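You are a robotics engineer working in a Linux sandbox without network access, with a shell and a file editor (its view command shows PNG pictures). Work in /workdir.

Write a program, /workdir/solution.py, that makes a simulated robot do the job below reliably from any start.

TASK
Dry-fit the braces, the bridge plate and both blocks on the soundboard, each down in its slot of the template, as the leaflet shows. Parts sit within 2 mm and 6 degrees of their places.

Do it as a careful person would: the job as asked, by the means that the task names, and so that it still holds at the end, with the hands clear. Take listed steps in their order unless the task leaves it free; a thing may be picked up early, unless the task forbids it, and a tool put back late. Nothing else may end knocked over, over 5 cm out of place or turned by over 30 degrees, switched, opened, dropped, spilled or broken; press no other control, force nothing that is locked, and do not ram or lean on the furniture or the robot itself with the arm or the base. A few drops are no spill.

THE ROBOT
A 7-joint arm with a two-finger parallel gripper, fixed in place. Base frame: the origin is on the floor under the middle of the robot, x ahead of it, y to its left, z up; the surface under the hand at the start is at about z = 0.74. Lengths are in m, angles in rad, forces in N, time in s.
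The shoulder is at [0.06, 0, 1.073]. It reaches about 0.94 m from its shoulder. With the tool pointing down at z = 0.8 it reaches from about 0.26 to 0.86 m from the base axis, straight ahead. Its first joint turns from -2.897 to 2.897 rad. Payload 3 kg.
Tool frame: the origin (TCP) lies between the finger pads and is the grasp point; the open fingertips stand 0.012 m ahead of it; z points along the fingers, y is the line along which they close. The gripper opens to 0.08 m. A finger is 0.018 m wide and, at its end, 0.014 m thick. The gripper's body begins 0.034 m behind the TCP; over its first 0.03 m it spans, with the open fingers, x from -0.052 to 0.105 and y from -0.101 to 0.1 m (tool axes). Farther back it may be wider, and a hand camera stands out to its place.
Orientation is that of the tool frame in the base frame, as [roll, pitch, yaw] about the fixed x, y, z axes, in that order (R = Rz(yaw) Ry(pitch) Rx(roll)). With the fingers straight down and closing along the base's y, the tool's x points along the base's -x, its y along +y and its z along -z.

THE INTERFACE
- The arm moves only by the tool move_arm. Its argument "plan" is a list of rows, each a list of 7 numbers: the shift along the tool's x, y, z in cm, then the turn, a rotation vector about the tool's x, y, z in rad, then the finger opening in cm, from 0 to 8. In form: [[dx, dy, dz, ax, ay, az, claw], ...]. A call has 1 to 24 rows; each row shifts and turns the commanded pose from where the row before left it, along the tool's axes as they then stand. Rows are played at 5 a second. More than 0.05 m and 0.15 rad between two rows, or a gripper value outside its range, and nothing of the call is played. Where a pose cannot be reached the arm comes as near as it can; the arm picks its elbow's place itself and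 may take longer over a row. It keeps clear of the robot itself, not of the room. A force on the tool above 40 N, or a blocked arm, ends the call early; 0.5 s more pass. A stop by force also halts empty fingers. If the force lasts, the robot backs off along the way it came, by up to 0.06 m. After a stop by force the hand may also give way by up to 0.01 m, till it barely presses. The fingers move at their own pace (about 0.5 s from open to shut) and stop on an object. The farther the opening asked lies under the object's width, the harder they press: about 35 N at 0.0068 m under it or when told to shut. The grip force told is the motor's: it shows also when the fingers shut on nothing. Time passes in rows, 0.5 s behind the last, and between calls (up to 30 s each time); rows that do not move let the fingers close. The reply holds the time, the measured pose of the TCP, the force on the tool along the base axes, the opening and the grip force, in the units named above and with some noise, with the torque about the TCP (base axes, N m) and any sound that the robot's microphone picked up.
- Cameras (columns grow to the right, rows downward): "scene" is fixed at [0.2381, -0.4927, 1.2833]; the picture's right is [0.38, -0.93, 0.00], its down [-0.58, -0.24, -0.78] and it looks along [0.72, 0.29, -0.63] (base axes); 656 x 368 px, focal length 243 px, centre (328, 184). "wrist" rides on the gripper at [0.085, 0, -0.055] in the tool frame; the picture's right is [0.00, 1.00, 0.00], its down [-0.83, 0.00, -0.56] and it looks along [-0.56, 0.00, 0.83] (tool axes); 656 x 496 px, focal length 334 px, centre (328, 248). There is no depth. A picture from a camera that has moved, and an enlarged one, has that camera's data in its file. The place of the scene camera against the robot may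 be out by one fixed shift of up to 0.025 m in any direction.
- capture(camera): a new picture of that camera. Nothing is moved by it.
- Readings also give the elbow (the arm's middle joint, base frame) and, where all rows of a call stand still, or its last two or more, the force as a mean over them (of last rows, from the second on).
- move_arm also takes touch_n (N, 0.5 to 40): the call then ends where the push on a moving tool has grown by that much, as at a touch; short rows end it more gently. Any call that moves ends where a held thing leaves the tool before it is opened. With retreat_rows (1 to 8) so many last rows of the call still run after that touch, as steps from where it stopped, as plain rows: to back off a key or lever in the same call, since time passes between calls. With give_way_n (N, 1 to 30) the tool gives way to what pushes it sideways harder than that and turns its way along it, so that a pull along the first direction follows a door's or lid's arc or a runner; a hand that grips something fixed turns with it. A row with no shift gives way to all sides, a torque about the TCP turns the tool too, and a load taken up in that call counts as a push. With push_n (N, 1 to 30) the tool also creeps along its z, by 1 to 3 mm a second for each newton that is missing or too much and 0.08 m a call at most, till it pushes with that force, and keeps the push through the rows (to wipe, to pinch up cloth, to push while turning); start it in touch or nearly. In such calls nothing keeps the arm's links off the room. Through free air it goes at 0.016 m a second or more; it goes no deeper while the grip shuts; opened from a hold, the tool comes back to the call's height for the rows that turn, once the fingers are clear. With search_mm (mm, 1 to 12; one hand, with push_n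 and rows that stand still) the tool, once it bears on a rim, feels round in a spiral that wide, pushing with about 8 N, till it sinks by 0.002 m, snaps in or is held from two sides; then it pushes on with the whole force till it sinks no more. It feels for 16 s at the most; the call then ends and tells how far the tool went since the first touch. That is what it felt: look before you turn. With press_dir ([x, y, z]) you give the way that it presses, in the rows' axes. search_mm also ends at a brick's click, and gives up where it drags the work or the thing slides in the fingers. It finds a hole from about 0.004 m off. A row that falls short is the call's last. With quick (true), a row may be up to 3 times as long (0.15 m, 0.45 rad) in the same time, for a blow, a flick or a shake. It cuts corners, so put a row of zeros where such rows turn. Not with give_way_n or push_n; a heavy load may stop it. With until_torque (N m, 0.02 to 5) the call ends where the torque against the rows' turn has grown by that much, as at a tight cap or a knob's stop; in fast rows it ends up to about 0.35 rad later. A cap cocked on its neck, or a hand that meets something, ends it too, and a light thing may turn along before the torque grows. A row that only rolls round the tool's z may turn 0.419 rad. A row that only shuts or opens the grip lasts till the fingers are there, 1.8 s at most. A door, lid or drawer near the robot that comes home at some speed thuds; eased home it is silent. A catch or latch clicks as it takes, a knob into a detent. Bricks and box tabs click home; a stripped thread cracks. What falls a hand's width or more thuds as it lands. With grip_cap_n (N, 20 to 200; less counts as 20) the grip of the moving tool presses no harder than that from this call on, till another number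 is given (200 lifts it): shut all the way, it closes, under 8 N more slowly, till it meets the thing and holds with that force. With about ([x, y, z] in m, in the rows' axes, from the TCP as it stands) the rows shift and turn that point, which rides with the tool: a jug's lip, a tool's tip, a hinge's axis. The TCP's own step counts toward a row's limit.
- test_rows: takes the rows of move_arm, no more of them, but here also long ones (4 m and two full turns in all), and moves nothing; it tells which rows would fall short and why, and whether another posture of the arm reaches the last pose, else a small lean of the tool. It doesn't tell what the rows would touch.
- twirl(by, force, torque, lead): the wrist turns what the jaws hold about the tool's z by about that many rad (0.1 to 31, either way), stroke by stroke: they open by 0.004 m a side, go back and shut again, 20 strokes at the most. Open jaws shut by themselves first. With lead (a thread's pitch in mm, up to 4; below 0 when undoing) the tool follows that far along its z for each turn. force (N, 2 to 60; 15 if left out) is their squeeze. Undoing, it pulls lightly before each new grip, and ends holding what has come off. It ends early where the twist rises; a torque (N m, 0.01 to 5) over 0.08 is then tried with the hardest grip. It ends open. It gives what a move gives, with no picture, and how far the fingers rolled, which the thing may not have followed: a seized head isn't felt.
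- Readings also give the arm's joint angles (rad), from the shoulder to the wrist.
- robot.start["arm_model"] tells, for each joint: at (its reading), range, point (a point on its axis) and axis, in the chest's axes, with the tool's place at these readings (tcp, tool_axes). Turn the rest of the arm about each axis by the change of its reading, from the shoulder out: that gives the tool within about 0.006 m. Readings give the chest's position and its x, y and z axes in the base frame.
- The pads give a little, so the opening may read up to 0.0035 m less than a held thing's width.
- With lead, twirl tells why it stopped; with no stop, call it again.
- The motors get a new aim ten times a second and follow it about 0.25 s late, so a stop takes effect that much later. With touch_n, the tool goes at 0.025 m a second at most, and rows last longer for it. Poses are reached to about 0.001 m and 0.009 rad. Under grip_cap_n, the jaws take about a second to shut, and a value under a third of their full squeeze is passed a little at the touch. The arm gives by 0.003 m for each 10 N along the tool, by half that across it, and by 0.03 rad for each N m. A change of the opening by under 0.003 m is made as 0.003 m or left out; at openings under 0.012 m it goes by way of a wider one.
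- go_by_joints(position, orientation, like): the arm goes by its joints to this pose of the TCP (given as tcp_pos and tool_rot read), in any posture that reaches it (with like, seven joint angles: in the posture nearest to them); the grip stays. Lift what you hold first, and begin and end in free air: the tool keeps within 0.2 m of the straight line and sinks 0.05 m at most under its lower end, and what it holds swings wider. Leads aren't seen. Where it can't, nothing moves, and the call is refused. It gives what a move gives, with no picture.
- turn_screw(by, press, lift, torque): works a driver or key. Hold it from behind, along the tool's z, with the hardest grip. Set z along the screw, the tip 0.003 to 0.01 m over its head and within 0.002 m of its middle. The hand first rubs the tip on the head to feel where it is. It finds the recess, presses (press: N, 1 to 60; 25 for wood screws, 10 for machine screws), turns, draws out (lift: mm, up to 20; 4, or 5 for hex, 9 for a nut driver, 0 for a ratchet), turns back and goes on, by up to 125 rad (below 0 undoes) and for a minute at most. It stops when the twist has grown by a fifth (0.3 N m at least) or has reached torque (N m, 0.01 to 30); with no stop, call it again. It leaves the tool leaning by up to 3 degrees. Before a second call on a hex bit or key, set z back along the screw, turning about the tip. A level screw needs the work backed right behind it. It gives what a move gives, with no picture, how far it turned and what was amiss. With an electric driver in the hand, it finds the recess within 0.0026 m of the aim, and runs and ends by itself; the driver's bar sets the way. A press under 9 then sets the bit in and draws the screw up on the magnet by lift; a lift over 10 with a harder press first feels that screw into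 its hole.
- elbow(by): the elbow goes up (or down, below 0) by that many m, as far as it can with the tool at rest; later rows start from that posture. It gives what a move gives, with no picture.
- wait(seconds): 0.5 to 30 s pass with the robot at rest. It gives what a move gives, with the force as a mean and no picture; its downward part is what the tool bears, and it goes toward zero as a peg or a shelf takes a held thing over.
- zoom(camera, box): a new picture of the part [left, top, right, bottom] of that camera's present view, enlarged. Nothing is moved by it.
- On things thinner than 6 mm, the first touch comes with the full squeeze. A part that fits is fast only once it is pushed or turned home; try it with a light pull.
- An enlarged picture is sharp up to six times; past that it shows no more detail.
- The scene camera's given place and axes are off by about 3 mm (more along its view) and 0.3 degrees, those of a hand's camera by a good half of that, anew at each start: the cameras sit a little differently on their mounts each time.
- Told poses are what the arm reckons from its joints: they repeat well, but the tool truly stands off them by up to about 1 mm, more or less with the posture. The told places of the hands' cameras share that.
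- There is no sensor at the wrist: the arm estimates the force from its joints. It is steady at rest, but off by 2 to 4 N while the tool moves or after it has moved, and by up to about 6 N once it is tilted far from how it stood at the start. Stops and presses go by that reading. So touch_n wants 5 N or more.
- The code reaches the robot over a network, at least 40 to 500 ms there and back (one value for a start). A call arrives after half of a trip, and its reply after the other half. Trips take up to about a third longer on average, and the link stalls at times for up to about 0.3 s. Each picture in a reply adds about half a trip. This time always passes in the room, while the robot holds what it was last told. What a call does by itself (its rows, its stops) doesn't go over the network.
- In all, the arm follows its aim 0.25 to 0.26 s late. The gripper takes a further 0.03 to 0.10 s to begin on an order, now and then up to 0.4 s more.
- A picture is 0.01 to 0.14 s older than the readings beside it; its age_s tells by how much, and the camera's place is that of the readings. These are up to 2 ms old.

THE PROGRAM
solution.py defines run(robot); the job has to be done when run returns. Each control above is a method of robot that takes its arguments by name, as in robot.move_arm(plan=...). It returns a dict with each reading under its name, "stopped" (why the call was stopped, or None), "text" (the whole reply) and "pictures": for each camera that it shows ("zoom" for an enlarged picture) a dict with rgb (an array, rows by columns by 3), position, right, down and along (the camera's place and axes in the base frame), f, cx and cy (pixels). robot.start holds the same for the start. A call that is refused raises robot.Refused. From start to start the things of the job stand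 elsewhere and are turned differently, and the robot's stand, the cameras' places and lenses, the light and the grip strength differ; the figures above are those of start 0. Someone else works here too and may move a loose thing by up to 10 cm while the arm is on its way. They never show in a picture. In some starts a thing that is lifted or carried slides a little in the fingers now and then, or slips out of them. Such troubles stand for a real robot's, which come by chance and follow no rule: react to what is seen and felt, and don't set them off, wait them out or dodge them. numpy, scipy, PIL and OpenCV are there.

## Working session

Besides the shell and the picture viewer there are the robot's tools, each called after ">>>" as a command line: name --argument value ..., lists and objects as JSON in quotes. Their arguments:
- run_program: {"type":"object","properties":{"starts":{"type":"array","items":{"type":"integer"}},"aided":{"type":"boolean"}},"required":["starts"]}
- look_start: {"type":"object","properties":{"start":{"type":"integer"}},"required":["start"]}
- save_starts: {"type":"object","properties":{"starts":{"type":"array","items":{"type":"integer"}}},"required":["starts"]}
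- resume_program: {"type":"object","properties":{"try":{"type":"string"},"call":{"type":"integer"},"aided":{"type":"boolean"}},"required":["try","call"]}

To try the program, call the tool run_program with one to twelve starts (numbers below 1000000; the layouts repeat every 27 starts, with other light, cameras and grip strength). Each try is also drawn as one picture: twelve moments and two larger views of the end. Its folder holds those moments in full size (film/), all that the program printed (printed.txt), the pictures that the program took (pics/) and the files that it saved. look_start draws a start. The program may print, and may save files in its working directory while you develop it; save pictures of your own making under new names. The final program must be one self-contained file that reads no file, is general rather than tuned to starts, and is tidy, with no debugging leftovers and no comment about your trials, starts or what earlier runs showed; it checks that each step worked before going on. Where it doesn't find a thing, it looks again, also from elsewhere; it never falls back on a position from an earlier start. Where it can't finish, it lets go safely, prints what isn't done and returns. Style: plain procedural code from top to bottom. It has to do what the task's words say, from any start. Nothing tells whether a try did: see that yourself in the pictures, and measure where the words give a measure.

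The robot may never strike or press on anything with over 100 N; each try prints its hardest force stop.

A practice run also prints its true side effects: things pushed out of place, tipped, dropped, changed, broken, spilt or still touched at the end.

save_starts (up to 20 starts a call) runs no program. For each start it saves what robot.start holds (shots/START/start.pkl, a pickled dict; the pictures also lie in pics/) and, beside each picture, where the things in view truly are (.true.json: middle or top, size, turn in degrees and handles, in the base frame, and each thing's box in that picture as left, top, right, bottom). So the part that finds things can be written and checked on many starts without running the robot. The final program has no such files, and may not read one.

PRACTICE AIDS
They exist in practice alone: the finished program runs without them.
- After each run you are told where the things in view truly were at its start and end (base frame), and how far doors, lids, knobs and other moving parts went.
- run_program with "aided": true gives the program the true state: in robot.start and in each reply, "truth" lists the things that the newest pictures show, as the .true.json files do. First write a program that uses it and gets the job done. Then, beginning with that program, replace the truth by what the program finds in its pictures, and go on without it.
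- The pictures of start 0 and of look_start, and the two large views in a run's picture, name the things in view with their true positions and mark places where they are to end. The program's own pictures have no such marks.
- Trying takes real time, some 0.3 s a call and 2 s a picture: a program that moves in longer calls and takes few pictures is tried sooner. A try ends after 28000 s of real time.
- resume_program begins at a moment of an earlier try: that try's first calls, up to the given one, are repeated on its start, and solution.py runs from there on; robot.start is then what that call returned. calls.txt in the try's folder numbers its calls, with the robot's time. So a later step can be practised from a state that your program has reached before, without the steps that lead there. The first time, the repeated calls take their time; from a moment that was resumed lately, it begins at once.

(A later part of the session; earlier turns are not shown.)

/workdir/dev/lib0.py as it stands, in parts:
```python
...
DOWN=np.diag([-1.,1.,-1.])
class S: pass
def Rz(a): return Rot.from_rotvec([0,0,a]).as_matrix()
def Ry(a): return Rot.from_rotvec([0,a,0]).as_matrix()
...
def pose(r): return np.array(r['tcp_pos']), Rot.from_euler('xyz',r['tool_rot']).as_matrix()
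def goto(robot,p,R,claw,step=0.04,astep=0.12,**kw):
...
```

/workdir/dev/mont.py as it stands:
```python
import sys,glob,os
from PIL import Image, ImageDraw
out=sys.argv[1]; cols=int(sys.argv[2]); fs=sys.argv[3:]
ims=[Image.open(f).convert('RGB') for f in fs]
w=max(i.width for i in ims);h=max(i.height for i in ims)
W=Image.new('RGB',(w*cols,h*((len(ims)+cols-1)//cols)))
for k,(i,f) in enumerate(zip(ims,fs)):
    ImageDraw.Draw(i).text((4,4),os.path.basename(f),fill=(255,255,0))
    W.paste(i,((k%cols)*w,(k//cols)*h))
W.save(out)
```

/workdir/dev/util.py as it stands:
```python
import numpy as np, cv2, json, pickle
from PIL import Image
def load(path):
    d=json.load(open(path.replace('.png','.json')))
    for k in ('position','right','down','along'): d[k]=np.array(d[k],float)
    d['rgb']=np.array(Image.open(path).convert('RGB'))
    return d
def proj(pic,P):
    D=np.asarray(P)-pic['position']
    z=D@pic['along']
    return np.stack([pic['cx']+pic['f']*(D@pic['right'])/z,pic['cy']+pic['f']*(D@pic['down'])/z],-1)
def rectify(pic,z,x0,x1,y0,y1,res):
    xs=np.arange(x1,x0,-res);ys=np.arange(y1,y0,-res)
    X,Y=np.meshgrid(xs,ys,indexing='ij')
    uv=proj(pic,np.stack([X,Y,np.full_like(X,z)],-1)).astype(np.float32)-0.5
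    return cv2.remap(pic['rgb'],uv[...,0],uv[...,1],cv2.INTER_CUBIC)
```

>>> run_program --starts '[0]' --aided true

```text
start 0: the program ran to its end; ended at 64 s after 57 calls; force stops 0; side effects: none; picture: runs/007_start0/film.png
truly, at the start (base frame, m): lower cross brace middle [0.686, 0.226, 0.748], turned -2.0 degrees; upper cross brace middle [0.714, 0.257, 0.747], turned 0.0 degrees; transverse bar middle [0.781, 0.196, 0.747], turned 1.0 degrees; long tone bar middle [0.578, 0.323, 0.746], turned 7.0 degrees; short tone bar middle [0.559, 0.387, 0.746], turned -23.0 degrees; finger brace middle [0.581, -0.326, 0.746], turned -5.0 degrees; finger brace middle [0.721, -0.358, 0.746], turned -16.0 degrees; finger brace middle [0.498, -0.336, 0.746], turned -3.0 degrees; finger brace middle [0.624, -0.375, 0.746], turned 30.0 degrees; finger brace middle [0.624, -0.481, 0.746], turned -17.0 degrees; finger brace middle [0.62, -0.442, 0.746], turned -11.0 degrees; cedar brace middle [0.501, -0.427, 0.745], turned -21.0 degrees; cedar brace middle [0.535, -0.465, 0.745], turned -22.0 degrees; cedar brace middle [0.52, -0.509, 0.745], turned 7.0 degrees; cedar brace middle [0.675, -0.554, 0.745], turned 10.0 degrees; neck block middle [0.823, -0.347, 0.774], turned -93.0 degrees
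truly, at the end (base frame, m): lower cross brace middle [0.686, 0.226, 0.748], turned -2.0 degrees; upper cross brace middle [0.714, 0.257, 0.747], turned 0.0 degrees; transverse bar middle [0.781, 0.196, 0.747], turned 1.0 degrees; long tone bar middle [0.578, 0.323, 0.746], turned 7.0 degrees; short tone bar middle [0.559, 0.387, 0.746], turned -23.0 degrees; finger brace middle [0.581, -0.326, 0.746], turned -5.0 degrees; finger brace middle [0.721, -0.358, 0.746], turned -16.0 degrees; finger brace middle [0.498, -0.336, 0.746], turned -3.0 degrees; finger brace middle [0.624, -0.375, 0.746], turned 30.0 degrees; finger brace middle [0.624, -0.481, 0.746], turned -17.0 degrees; finger brace middle [0.62, -0.442, 0.746], turned -11.0 degrees; cedar brace middle [0.501, -0.427, 0.745], turned -21.0 degrees; cedar brace middle [0.535, -0.465, 0.745], turned -22.0 degrees; cedar brace middle [0.52, -0.509, 0.745], turned 7.0 degrees; cedar brace middle [0.675, -0.554, 0.745], turned 10.0 degrees; neck block middle [0.823, -0.347, 0.774], turned -93.0 degrees
731]
chest axes: [[1.0, 0.0, 0.0], [0.0, 1.0, 0.0], [0.0, 0.0, 1.0]]
stopped in row 7: the force on the tool changed by as much as was asked; the commanded pose now lies on the row's line, as far along as the tool got
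t: 36.4
tcp_pos: [0.5795, -0.24, 0.7765]
tool_rot: [3.14, 0.0, 3.136]
force: [0.4, -0.8, 0.5]
mean force: [0.26, -0.76, 0.44]
torque: [0.03, -0.08, 0.13]
opening: 0.0
grip_force: 27.4
joint angles: [0.154, 0.688, -0.553, 2.068, 0.672, 0.569, -0.878]
elbow: [0.318, -0.0039, 1.273]
chest position: [0.0, -0.0, 1.0731]
chest axes: [[1.0, 0.0, 0.0], [0.0, 1.0, 0.0], [0.0, 0.0, 1.0]]
t: 42.0
tcp_pos: [0.6651, -0.2547, 0.7737]
tool_rot: [3.14, -0.002, 3.138]
force: [1.9, -1.4, 0.8]
torque: [0.02, 0.26, 0.02]
opening: 0.0
grip_force: 26.9
joint angles: [0.094, 0.871, -0.539, 1.723, 0.632, 0.733, -0.771]
elbow: [0.3502, -0.0151, 1.2229]
joints allow a turn about the tool's z of: [2.967, -3.665]
chest position: [0.0, -0.0, 1.0731]
chest axes: [[1.0, 0.0, 0.0], [0.0, 1.0, 0.0], [0.0, 0.0, 1.0]]
stopped in row 9: the force on the tool changed by as much as was asked; the commanded pose now lies on the row's line, as far along as the tool got
t: 43.1
tcp_pos: [0.6651, -0.2547, 0.7737]
tool_rot: [3.14, -0.002, 3.138]
force: [1.8, -1.1, 0.1]
mean force: [1.94, -1.2, 0.16]
torque: [0.01, 0.25, 0.01]
opening: 0.0
grip_force: 27.2
joint angles: [0.094, 0.869, -0.539, 1.723, 0.632, 0.733, -0.771]
elbow: [0.3502, -0.0151, 1.2229]
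chest position: [0.0, -0.0, 1.0731]
chest axes: [[1.0, 0.0, 0.0], [0.0, 1.0, 0.0], [0.0, 0.0, 1.0]]
t: 50.8
tcp_pos: [0.4492, -0.0996, 0.7527]
tool_rot: [3.138, -0.002, -3.138]
force: [-0.3, 0.5, 0.4]
torque: [-0.14, 0.03, 0.01]
opening: 0.0
grip_force: 27.1
joint angles: [0.291, 0.443, -0.365, 2.592, 0.869, 0.206, -0.902]
elbow: [0.265, 0.0311, 1.3251]
joints allow a turn about the tool's z of: [3.142, -4.189]
chest position: [0.0, -0.0, 1.0731]
chest axes: [[1.0, 0.0, 0.0], [0.0, 1.0, 0.0], [0.0, 0.0, 1.0]]
stopped in row 9: the force on the tool changed by as much as was asked; the commanded pose now lies on the row's line, as far along as the tool got
t: 51.9
tcp_pos: [0.4493, -0.0996, 0.7526]
tool_rot: [3.138, -0.002, -3.138]
force: [-0.1, 0.5, 0.5]
mean force: [-0.15, 0.53, 0.67]
torque: [-0.14, 0.06, 0.02]
opening: 0.0
grip_force: 27.1
joint angles: [0.291, 0.443, -0.365, 2.592, 0.869, 0.206, -0.902]
elbow: [0.265, 0.0311, 1.3251]
chest position: [0.0, -0.0, 1.0731]
chest axes: [[1.0, 0.0, 0.0], [0.0, 1.0, 0.0], [0.0, 0.0, 1.0]]
```

```bash
cd /workdir/runs/007_start0/pics; ls *.png | tr '\n' ' '; python3 /workdir/dev/mont.py /workdir/pics/a.png 3 $(ls *.png | sed -n 3,11p); python3 /workdir/dev/mont.py /workdir/pics/b.png 3 $(ls *.png | sed -n 12,23p)
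```

```text
000_scene.png 000_wrist.png 003_wrist.png 007_wrist.png 010_wrist.png 014_wrist.png 017_wrist.png 021_wrist.png 024_wrist.png 028_wrist.png 031_wrist.png 034_wrist.png 035_zoom.png 036_zoom.png 038_wrist.png 039_zoom.png 040_zoom.png 045_wrist.png 052_wrist.png 062_scene.png 064_scene.png 066_scene.png 
```

View /workdir/pics/a.png

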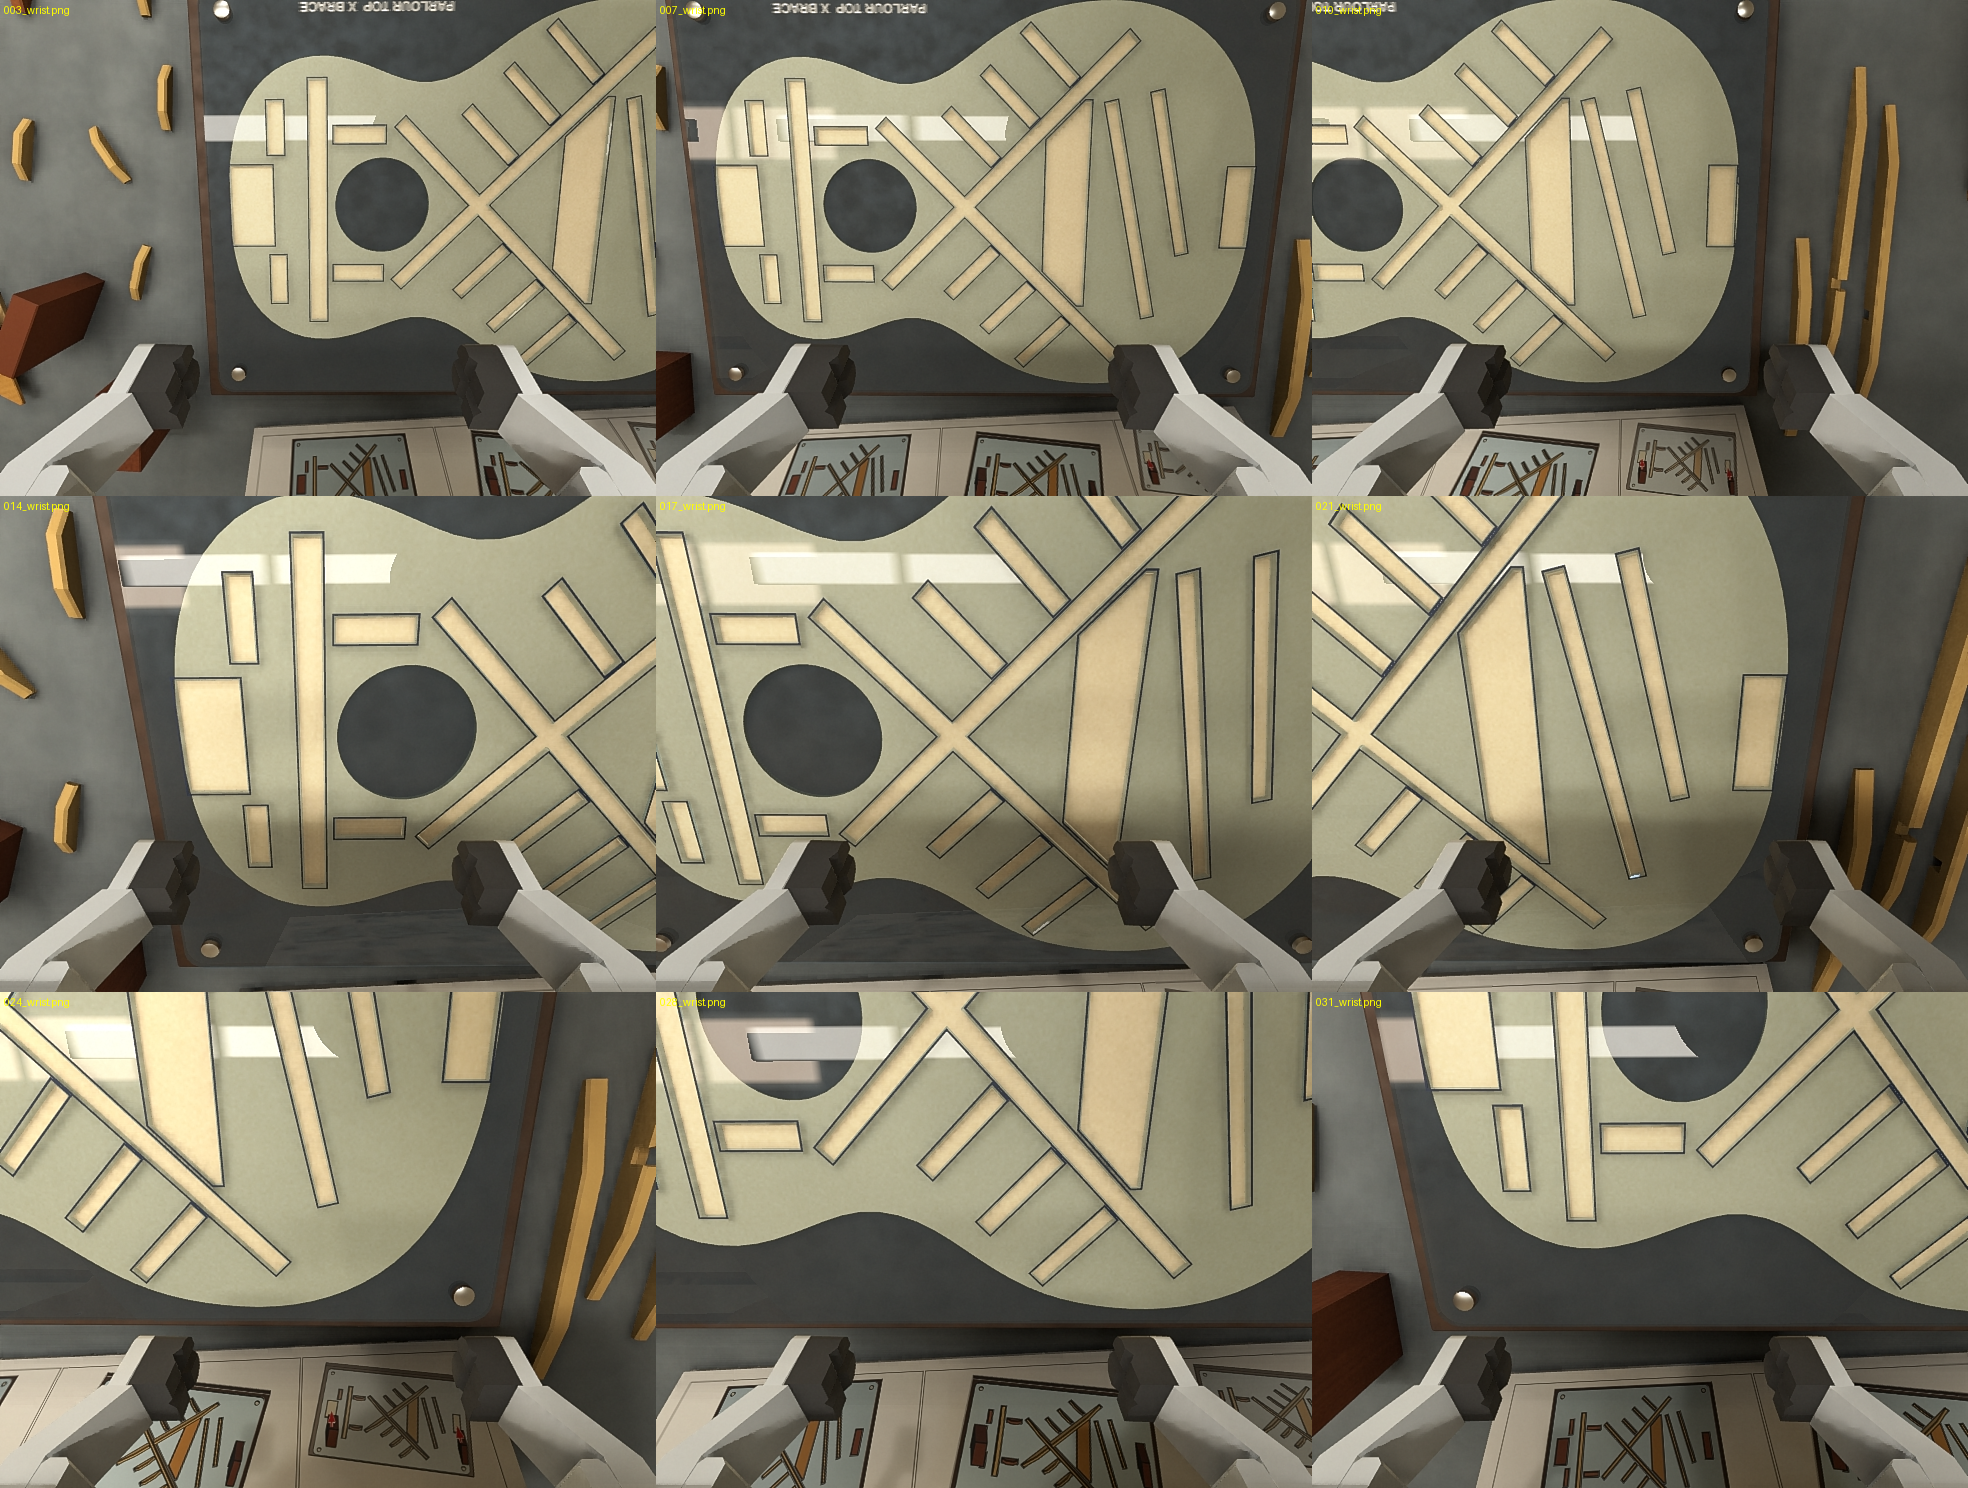

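View /workdir/pics/b.png

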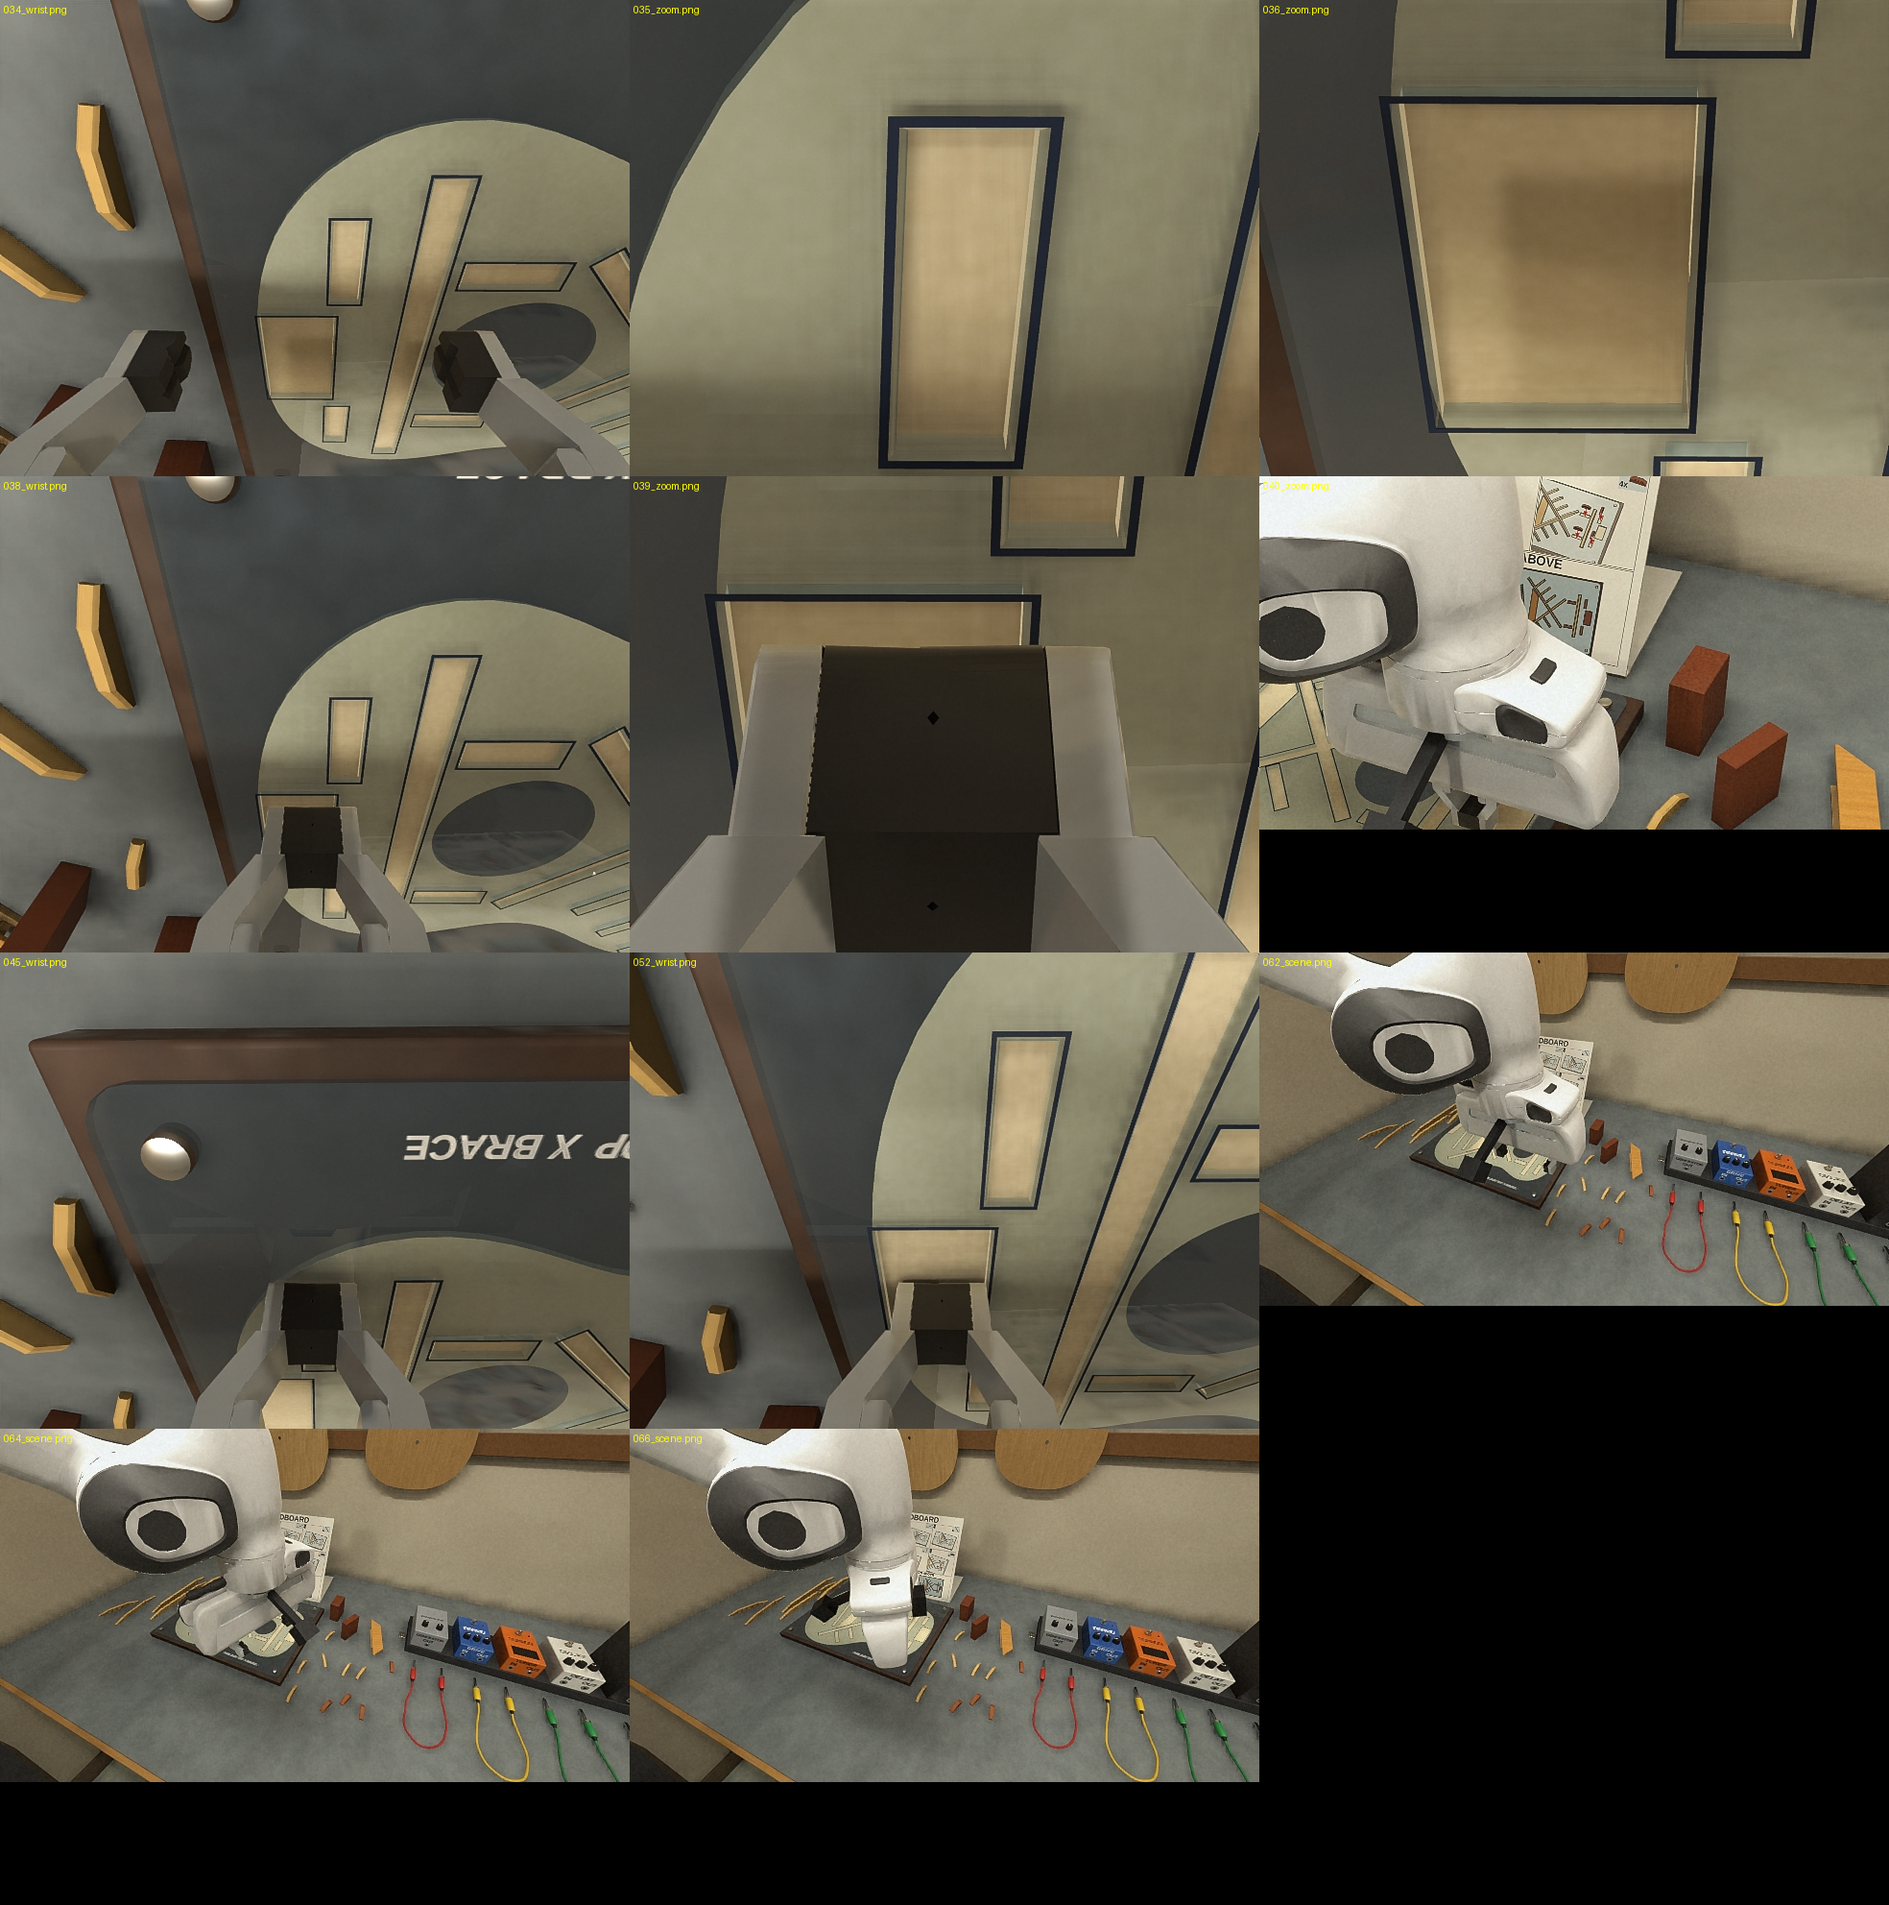

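```bash
cd /workdir/dev; python3 -c "
from util import *
p=load('../runs/007_start0/pics/007_wrist.png')
res=0.00025
im=rectify(p,0.764,0.505,0.825,-0.31,0.17,res).copy()
for x in np.arange(0.52,0.83,0.02):
    v=int(round((0.825-x)/res)); cv2.line(im,(0,v),(im.shape[1],v),(0,120,255),1); cv2.putText(im,'%.0f'%((x-0.665)*1000),(0,v),0,0.5,(255,255,0),1)
for y in np.arange(-0.29,0.17,0.02):
    u=int(round((0.17-y)/res)); cv2.line(im,(u,0),(u,im.shape[0]),(0,120,255),1); cv2.putText(im,'%.0f'%((y+0.07)*1000),(u,12),0,0.5,(255,255,0),1)
Image.fromarray(im).save('../pics/a.png'); print(im.shape)
"
```

```text
(1280, 1920, 3)
```

View /workdir/pics/a.png

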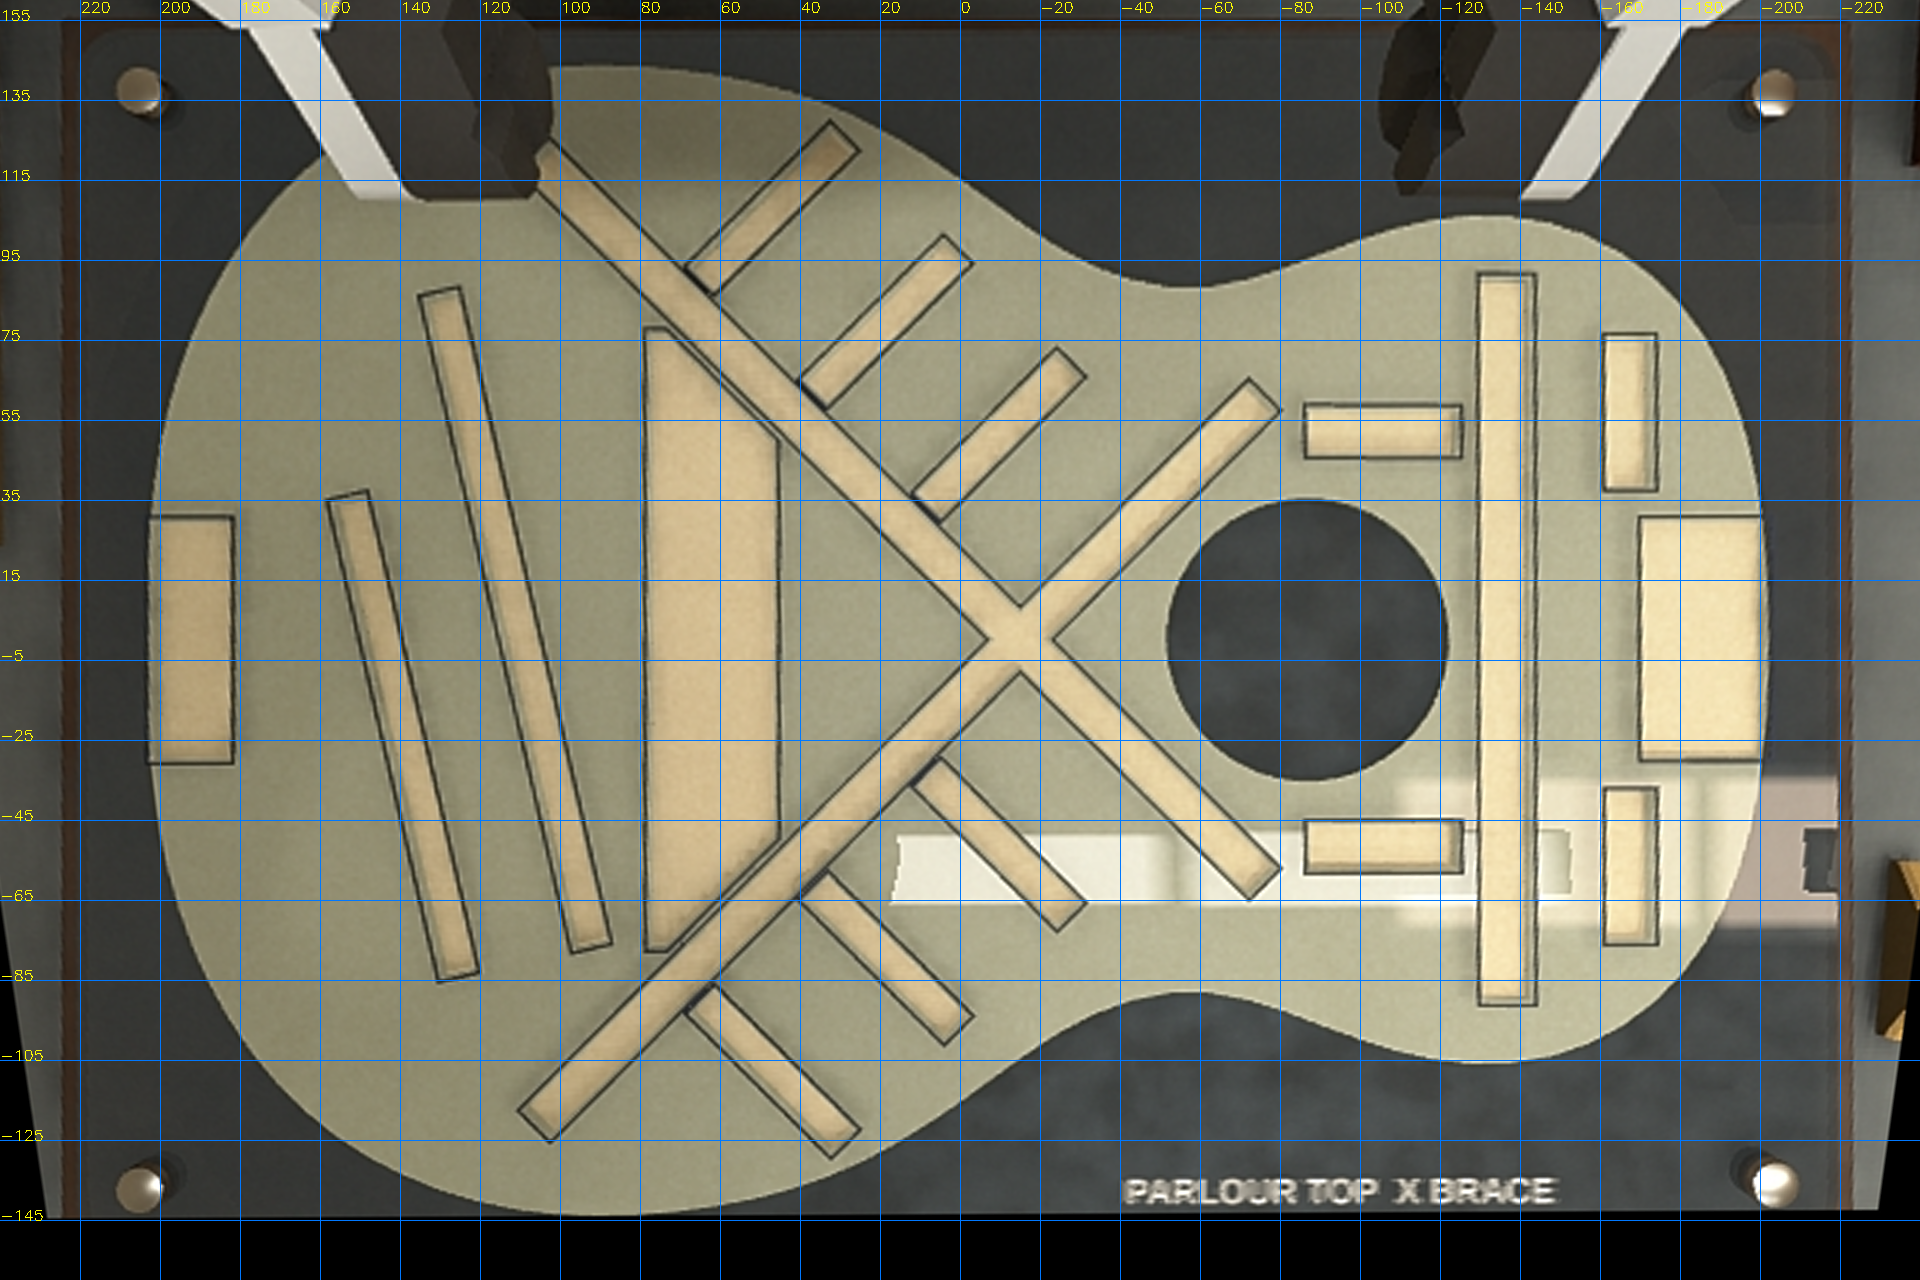

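```bash
cd /workdir/dev; cat > ba.py <<'EOF'
from util import *
import glob
from scipy.optimize import least_squares
from scipy.spatial.transform import Rotation as Rot
from scipy.ndimage import gaussian_filter1d
slots=[('tail',0,192.3,0,58,18),('neck',0,-186.5,0,58,30),('trans',0,-136.7,0,180,11),
('c',57,-167.6,0,36,10),('c',-57,-167.6,0,36,10),('c',51.8,-105.8,90,36,10),('c',-51.8,-105.8,90,36,10),
('x',30.2,15.2,45,255,8),('x',-30.2,15.2,135,255,8),
('f',51.2,-9.5,-45,48,7),('f',79.5,18.8,-45,48,7),('f',108,47.1,-45,48,7),('f',-51.2,-9.5,45,48,7),('f',-79.5,18.8,45,48,7),('f',-108,47.1,45,48,7),
('lt',4.9,111.3,13,165,7),('st',-24.1,139.4,13,120,7)]
P0=np.array([[s[1],s[2],s[3],s[4]+3.4,s[5]+3.4] for s in slots],float)
plate0=np.array([79,45.3,78,-78, (49.8-45.3)*1.,(49.8-45.3)*1.])  # y back, y front, x+, x-, diag offsets (x-y)
def polys(P,pl):
    out=[]
    for x,y,a,L,W in P:
        c,s=np.cos(np.radians(a)),np.sin(np.radians(a))
        out.append(np.array([[L,W],[-L,W],[-L,-W],[L,-W]])/2@np.array([[c,s],[-s,c]])+[x,y])
    yb,yf,xp,xm,dp,dm=pl
    out.append(np.array([[xp,yb],[xm,yb],[xm,-xm-dm],[-(yf+dm),yf],[yf+dp,yf],[xp,xp-dp]]))
    return out
def samples(pol):
    idx=[]
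    for i,p in enumerate(pol):
        for j in range(len(p)):
            a,b=p[j],p[(j+1)%len(p)];L=np.linalg.norm(b-a)
            for t in np.linspace(1.5/L,1-1.5/L,max(3,int(L/3))):
                q=a+t*(b-a)
                if all(cv2.pointPolygonTest(o.astype(np.float32),tuple(map(float,q)),True)<-1.6 for k,o in enumerate(pol) if k!=i): idx.append((i,j,t))
    return idx
idx=samples(polys(P0,plate0))
I=np.array([i[0] for i in idx]);J=np.array([i[1] for i in idx]);T=np.array([i[2] for i in idx])
def pts(P,pl):
    pol=polys(P,pl); V=np.zeros((len(pol),7,2))
    for i,p in enumerate(pol): V[i,:len(p)]=p; V[i,len(p)]=p[0]
    a=V[I,J];b=V[I,J+1]; d=b-a; d/=np.linalg.norm(d,axis=1)[:,None]
    return a+T[:,None]*(b-a),np.stack([d[:,1],-d[:,0]],1)
fs=[f'../runs/007_start0/pics/{n}.png' for n in '003_wrist 007_wrist 010_wrist 014_wrist 017_wrist 021_wrist 024_wrist 028_wrist 031_wrist 034_wrist'.split()]
pics=[load(f) for f in fs]
def cam(p,d):
    A=np.stack([p['right'],p['down'],p['along']],1); U,_,Vt=np.linalg.svd(A); A=U@Vt
    return p['position']+d[:3]/1000, Rot.from_rotvec(d[3:]/1000).as_matrix()@A
def W(q): return np.concatenate([q/1000+[0.665,-0.07],np.full(q.shape[:-1]+(1,),0.764)],-1)
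def pr(p,d,q):
    c,A=cam(p,d); X=(W(q)-c)@A
    return X[...,:2]/X[...,2:]*p['f']+[p['cx'],p['cy']]
def back(p,d,uv):
    c,A=cam(p,d); r=np.c_[(uv-[p['cx'],p['cy']])/p['f'],np.ones(len(uv))]@A.T
    X=c+r*((0.764-c[2])/r[:,2:]); return (X[:,:2]-[0.665,-0.07])*1000
D=np.zeros((len(pics),6));P=P0.copy();pl=plate0.copy()
for it,rng in enumerate([3,1.5,1.0,1.0]):
    q,n=pts(P,pl); obs=[]
    for p,d in zip(pics,D):
        s=np.arange(-rng-2,rng+2,0.05)
        uv=pr(p,d,q[:,None]+s[None,:,None]*n[:,None]).astype(np.float32)
        g=cv2.remap(p['rgb'][...,0].astype(np.float32),uv[...,0]-0.5,uv[...,1]-0.5,cv2.INTER_CUBIC,borderValue=np.nan)
        r=gaussian_filter1d(g,9,axis=1,order=2)
        r[:,np.abs(s)>rng]=-1e9; ok=np.isfinite(g).all(1); r[~ok]=0
        k=r.argmax(1); ar=np.arange(len(k))
        con=np.minimum(g[ar,np.clip(k-25,0,len(s)-1)],g[ar,np.clip(k+25,0,len(s)-1)])-g[ar,k]
        u=uv[ar,k]; ok&=(con>25)&~((u[:,1]>335)&((u[:,0]<205)|(u[:,0]>445)))
        obs.append((np.where(ok)[0],u[ok].astype(float)))
    def res(x):
        P=x[:85].reshape(17,5);pl=x[85:91];D=x[91:-6].reshape(-1,6); m=x[-6:]
        q,n=pts(P,pl);r=[]
        for p,d,(k,u) in zip(pics,D,obs):
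            r.append(((back(p,d,u)-q[k])*n[k]).sum(1)/0.1)
        r.append(((D-m)/[.3,.3,.3,2,2,2]).ravel()*0.3)
        r.append((x[:85]-P0.ravel())*0.01)
        r.append([(P[0,0]+P[1,0])*100,(P[0,0]-P[1,0])*100,(P[7,1]-15.2)*100])
        return np.concatenate(r)
    o=least_squares(res,np.r_[P.ravel(),pl,D.ravel(),np.zeros(6)],loss='soft_l1',max_nfev=15)
    x=o.x;P=x[:85].reshape(17,5);pl=x[85:91];D=x[91:-6].reshape(-1,6)
    print(it,np.median(np.abs(o.fun))*0.1,len(o.fun))
np.set_printoptions(suppress=True,precision=2,linewidth=150)
for s,p in zip(slots,P): print(s[0],p,p[3]-s[4],p[4]-s[5])
print(pl);print(D)
EOF
time python3 ba.py
```

```text
0 0.048514648954827426 6874
1 0.03778152421621202 6908
2 0.04397013098975104 6922
3 0.040953478332575594 6925
tail [  0.   188.78  -0.    60.2   20.88] 2.2028602288825425 2.878283288802031
neck [  -0.   -183.05   -0.01   60.2    32.74] 2.200486197333859 2.7415019907101836
trans [  -0.01 -134.     -0.02  179.88   14.11] -0.11616194558794746 3.105870969554628
c [  55.9  -164.42   -0.01   38.59   13.12] 2.589933307246909 3.12230460327895
c [ -55.9  -164.4    -0.05   38.63   13.1 ] 2.6314075489342628 3.1038603883346525
c [  51.02 -103.6    89.9    38.64   13.06] 2.6426496763724145 3.0592108022164783
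c [ -50.99 -103.61   90.06   38.65   13.11] 2.645785418741376 3.1091393040562423
x [ 29.49  15.2   45.   253.49  11.14] -1.5120085069403046 3.142160015959325
x [-29.49  15.18 135.   253.47  11.15] -1.5280540789273118 3.1515449048407014
f [ 50.15  -8.94 -45.01  50.83  10.17] 2.8292840895433216 3.1749698482587245
f [ 77.9   18.81 -45.    50.83  10.2 ] 2.8319666147569293 3.1966631206823237
f [105.68  46.57 -45.    50.77  10.19] 2.7677040651554066 3.19444475923264
f [-50.14  -8.93  44.98  50.82  10.14] 2.8188112936065295 3.1431819893858606
f [-77.91  18.82  45.01  50.83  10.15] 2.8302228829671563 3.1502973355964468
f [-105.67   46.56   45.02   50.77   10.18] 2.7704447898300373 3.1768938910175546
lt [  4.9  109.36  13.   165.18  10.18] 0.1796128094164544 3.181559289171492
st [-23.56 136.8   13.01 121.02  10.19] 1.015526301500529 3.1920331957881753
[ 77.63  44.9   76.11 -76.15   6.43   6.47]
[[-0.39  3.59 -4.86 -2.79 -0.71 -1.37]
 [-0.36  1.41 -4.84 -4.12 -1.17 -1.03]
 [-0.32 -0.9  -4.7  -4.49 -0.91 -1.3 ]
 [ 0.45  3.75 -3.02 -3.78 -0.66 -1.79]
 [ 0.27  1.31 -3.15 -3.94 -1.02 -1.42]
 [ 0.59 -0.87 -2.99 -4.87 -1.27 -2.04]
 [-1.7  -1.32 -3.22 -4.41 -0.95 -1.72]
 [-1.2   1.44 -3.15 -4.   -1.07 -1.69]
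 [-1.5   3.24 -3.08 -3.27 -1.23 -1.87]
 [ 2.1   4.98 -1.97 -3.78 -0.06 -2.5 ]]
real	0m35.681s
user	0m45.256s
sys	0m1.039s
```

```bash
cd /workdir; cat >> dev/lib0.py <<'EOF'
def cap(robot,boxes=()):
    r=robot.capture(camera='wrist')
    for b in boxes: robot.zoom(camera='wrist',box=b)
    return r
def campose(c,R):
    return np.array(c)-R@np.array([0.085,0,-0.055])
def zoomat(robot,P,k):
    p,R=pose(S.last)
    c=p+R@np.array([0.085,0,-0.055]); d=R.T@(np.array(P)-c)
    z=d@[-0.562,0,0.827]; u=328+334.4*d[1]/z; v=248+334.4*(d@[-0.827,0,-0.562])/z
    u=np.clip(u,328/k,656-328/k); v=np.clip(v,248/k,496-248/k)
    return robot.zoom(camera='wrist',box=[int(u-328/k),int(v-248/k),int(u+328/k),int(v+248/k)])
def zoomscene(robot,P,k):
    s=robot.start['pictures']['scene']; d=np.array(P)-s['position']; z=d@s['along']
    u=328+s['f']*(d@s['right'])/z; v=184+s['f']*(d@s['down'])/z
    u=np.clip(u,328/k,656-328/k); v=np.clip(v,184/k,368-184/k)
    return robot.zoom(camera='scene',box=[int(u-328/k),int(v-184/k),int(u+328/k),int(v+184/k)])
EOF
sed -i "s/^    print('goto'.*$//" dev/lib0.py
cat dev/lib0.py > solution.py; cat >> solution.py <<'EOF'
def side(robot,P,yaw,k,back=0.02,h=0.05):
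    R=Rz(np.radians(yaw))@DOWN
    goto(robot,np.array(P)+[0,0,h]+back*R[:,0],R,0.08,astep=0.15)
    robot.wait(seconds=0.5)
    zoomat(robot,P,k)
def run(robot):
    S.last=robot.start
    goto(robot,[0.6,0.25,0.9],DOWN,0.08)
    for P,yaw in (([0.566,0.201,0.748],90),([0.607,0.243,0.748],90),([0.613,0.347,0.748],-90),([0.607,0.27,0.748],-90),([0.673,0.388,0.746],-90)):
        side(robot,P,yaw,1.3,back=0.04,h=0.1)
    side(robot,[0.6,0.23,0.748],90,4,back=0.03,h=0.05)
    side(robot,[0.45,0.21,0.748],30,4,back=0.03,h=0.05)
    goto(robot,[0.45,0.,0.88],DOWN,0.08)
    for yaw in (71,-19,-70):
        side(robot,[0.437,-0.301,0.746],yaw,3)
    for yaw in (-60,7,90):
        side(robot,[0.444,-0.47,0.746],yaw,3)
    goto(robot,[0.6,-0.45,0.9],DOWN,0.08); cap(robot)
    goto(robot,[0.62,-0.45,0.9],Rz(-0.9)@DOWN,0.08); cap(robot)
    goto(robot,[0.64,-0.45,0.87],Rz(0.6)@DOWN,0.08); cap(robot)
    s=robot.start['pictures']['scene']
    P=s['position']+0.42*s['along']+0.03*s['down']
    a=np.arctan2(s['along'][1],s['along'][0])
    for k,R in enumerate((Rz(a)@Ry(0.75)@DOWN, Rz(a)@Ry(0.75)@Rz(1.57)@DOWN,Rz(a)@Ry(0.75)@Rz(-1.57)@DOWN)):
        goto(robot,P,R,0.08); print(S.last['tcp_pos'],S.last['tool_rot'],S.last['stopped'])
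        robot.wait(seconds=0.5)
        zoomscene(robot,P-0.05*R[:,2],3)
    print(robot.test_rows(plan=[[0,0,-90,0,0,0,8]]))
EOF
```

```text
(no output)
```

>>> run_program --starts '[6]' --aided true

```text
start 6: the program ran to its end; ended at 98 s after 58 calls; force stops 0; side effects: none; picture: runs/008_start6/film.png
truly, at the start (base frame, m): lower cross brace middle [0.566, 0.201, 0.748], turned -5.0 degrees; upper cross brace middle [0.607, 0.243, 0.747], turned 3.0 degrees; transverse bar middle [0.607, 0.284, 0.747], turned -4.0 degrees; long tone bar middle [0.613, 0.347, 0.746], turned 1.0 degrees; short tone bar middle [0.673, 0.388, 0.746], turned -4.0 degrees; finger brace middle [0.504, -0.319, 0.746], turned -22.0 degrees; finger brace middle [0.437, -0.301, 0.746], turned -19.0 degrees; finger brace middle [0.636, -0.397, 0.746], turned -5.0 degrees; finger brace middle [0.551, -0.376, 0.746], turned -5.0 degrees; cedar brace middle [0.518, -0.5, 0.745], turned -28.0 degrees; cedar brace middle [0.511, -0.457, 0.745], turned 36.0 degrees; cedar brace middle [0.444, -0.47, 0.745], turned 7.0 degrees; cedar brace middle [0.652, -0.536, 0.745], turned -7.0 degrees; neck block middle [0.782, -0.342, 0.774], turned -77.0 degrees; tail block middle [0.758, -0.419, 0.774], turned -84.0 degrees; bridge plate middle [0.775, -0.49, 0.755], turned -86.0 degrees
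truly, at the end (base frame, m): finger brace middle [0.504, -0.319, 0.746], turned -22.0 degrees; finger brace middle [0.656, -0.337, 0.746], turned 16.0 degrees; finger brace middle [0.437, -0.301, 0.746], turned -19.0 degrees; finger brace middle [0.636, -0.397, 0.746], turned -5.0 degrees; finger brace middle [0.551, -0.376, 0.746], turned -5.0 degrees; cedar brace middle [0.518, -0.5, 0.745], turned -28.0 degrees; cedar brace middle [0.511, -0.457, 0.745], turned 36.0 degrees; cedar brace middle [0.444, -0.47, 0.745], turned 7.0 degrees; cedar brace middle [0.652, -0.536, 0.745], turned -7.0 degrees; neck block middle [0.782, -0.342, 0.774], turned -77.0 degrees; tail block middle [0.758, -0.419, 0.774], turned -84.0 degrees; bridge plate middle [0.775, -0.49, 0.755], turned -86.0 degrees
se from here)', 'would fall short': 'row 1 (row 1: joint 7 at its end (1 is at the shoulder); short by 0.9 m and 0.0 rad; no clear posture reaches the last pose from here)', 'truth': [{'name': 'lower cross brace', 'centre': [0.566, 0.201, 0.748], 'size': [0.255, 0.008, 0.015], 'yaw': -5.0, 'tilt': 0, 'foot_top_z': [0.74, 0.755]}, {'name': 'upper cross brace', 'centre': [0.607, 0.243, 0.747], 'size': [0.255, 0.008, 0.015], 'yaw': 3.0, 'tilt': 0, 'foot_top_z': [0.74, 0.755]}, {'name': 'transverse bar', 'centre': [0.607, 0.284, 0.747], 'size': [0.18, 0.011, 0.015], 'yaw': -4.0, 'tilt': 0, 'foot_top_z': [0.74, 0.755]}, {'name': 'long tone bar', 'centre': [0.613, 0.347, 0.746], 'size': [0.165, 0.007, 0.013], 'yaw': 1.0, 'tilt': 0, 'foot_top_z': [0.74, 0.753]}, {'name': 'short tone bar', 'centre': [0.673, 0.388, 0.746], 'size': [0.12, 0.007, 0.013], 'yaw': -4.0, 'tilt': 0, 'foot_top_z': [0.74, 0.753]}, {'name': 'finger brace', 'centre': [0.504, -0.319, 0.746], 'size': [0.048, 0.007, 0.012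], 'yaw': -22.0, 'tilt': 0, 'foot_top_z': [0.74, 0.752]}, {'name': 'finger brace', 'centre': [0.656, -0.337, 0.746], 'size': [0.048, 0.007, 0.012], 'yaw': 16.0, 'tilt': 0, 'foot_top_z': [0.74, 0.752]}, {'name': 'finger brace', 'centre': [0.437, -0.301, 0.746], 'size': [0.048, 0.007, 0.012], 'yaw': -19.0, 'tilt': 0, 'foot_top_z': [0.74, 0.752]}, {'name': 'finger brace', 'centre': [0.636, -0.397, 0.746], 'size': [0.048, 0.007, 0.012], 'yaw': -5.0, 'tilt': 0, 'foot_top_z': [0.74, 0.752]}, {'name': 'finger brace', 'centre': [0.551, -0.376, 0.746], 'size': [0.048, 0.007, 0.012], 'yaw': -5.0, 'tilt': 0, 'foot_top_z': [0.74, 0.752]}, {'name': 'finger brace', 'centre': [0.625, -0.452, 0.746], 'size': [0.048, 0.007, 0.012], 'yaw': 14.0, 'tilt': 0, 'foot_top_z': [0.74, 0.752]}, {'name': 'cedar brace', 'centre': [0.518, -0.5, 0.745], 'size': [0.036, 0.01, 0.011], 'yaw': -28.0, 'tilt': 0, 'foot_top_z': [0.74, 0.751]}, {'name': 'cedar brace', 'centre': [0.511, -0.457, 0.745], 'size': [0.036, 0.01, 0.011], 'yaw': 36.0, 'tilt': 0, 'foot_top_z': [0.74, 0.751]}, {'name': 'cedar brace', 'centre': [0.444, -0.47, 0.745], 'size': [0.036, 0.01, 0.011], 'yaw': 7.0, 'tilt': 0, 'foot_top_z': [0.74, 0.751]}, {'name': 'cedar brace', 'centre': [0.652, -0.536, 0.745], 'size': [0.036, 0.01, 0.011], 'yaw': -7.0, 'tilt': 0, 'foot_top_z': [0.74, 0.751]}, {'name': 'neck block', 'centre': [0.782, -0.342, 0.774], 'size': [0.03, 0.058, 0.068], 'yaw': -77.0, 'tilt': 0, 'foot_top_z': [0.74, 0.808]}], 'pictures': {}}
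```

```bash
cd /workdir/runs/008_start6/pics; cut -c1-300 ../printed.txt; ls *.png | tr '\n' ' '; python3 /workdir/dev/mont.py /workdir/pics/a.png 3 $(ls *.png | sed -n 3,14p); python3 /workdir/dev/mont.py /workdir/pics/b.png 3 $(ls *.png | sed -n 16,23p)
```

```text
[0.4862, -0.4018, 1.1145] [-3.14, -0.738, -2.796] None
[0.4875, -0.4031, 1.1159] [2.39, 0.002, -1.216] None
[0.4858, -0.4021, 1.1151] [-3.131, 0.75, 0.355] None
{'stopped': None, 'text': 'would fall short: row 1 (row 1: joint 7 at its end (1 is at the shoulder); short by 0.9 m and 0.0 rad; no clear posture reaches the last pose from here)', 'would fall short': 'row 1 (row 1: joint 7 at its end (1 is at the shoulder); short by 0.9 m and 0.0 rad; no clear pos
000_scene.png 000_wrist.png 005_zoom.png 008_zoom.png 012_zoom.png 015_zoom.png 019_zoom.png 023_zoom.png 027_zoom.png 032_zoom.png 036_zoom.png 040_zoom.png 043_zoom.png 047_zoom.png 051_zoom.png 053_wrist.png 056_wrist.png 058_wrist.png 062_zoom.png 066_zoom.png 071_zoom.png 
```

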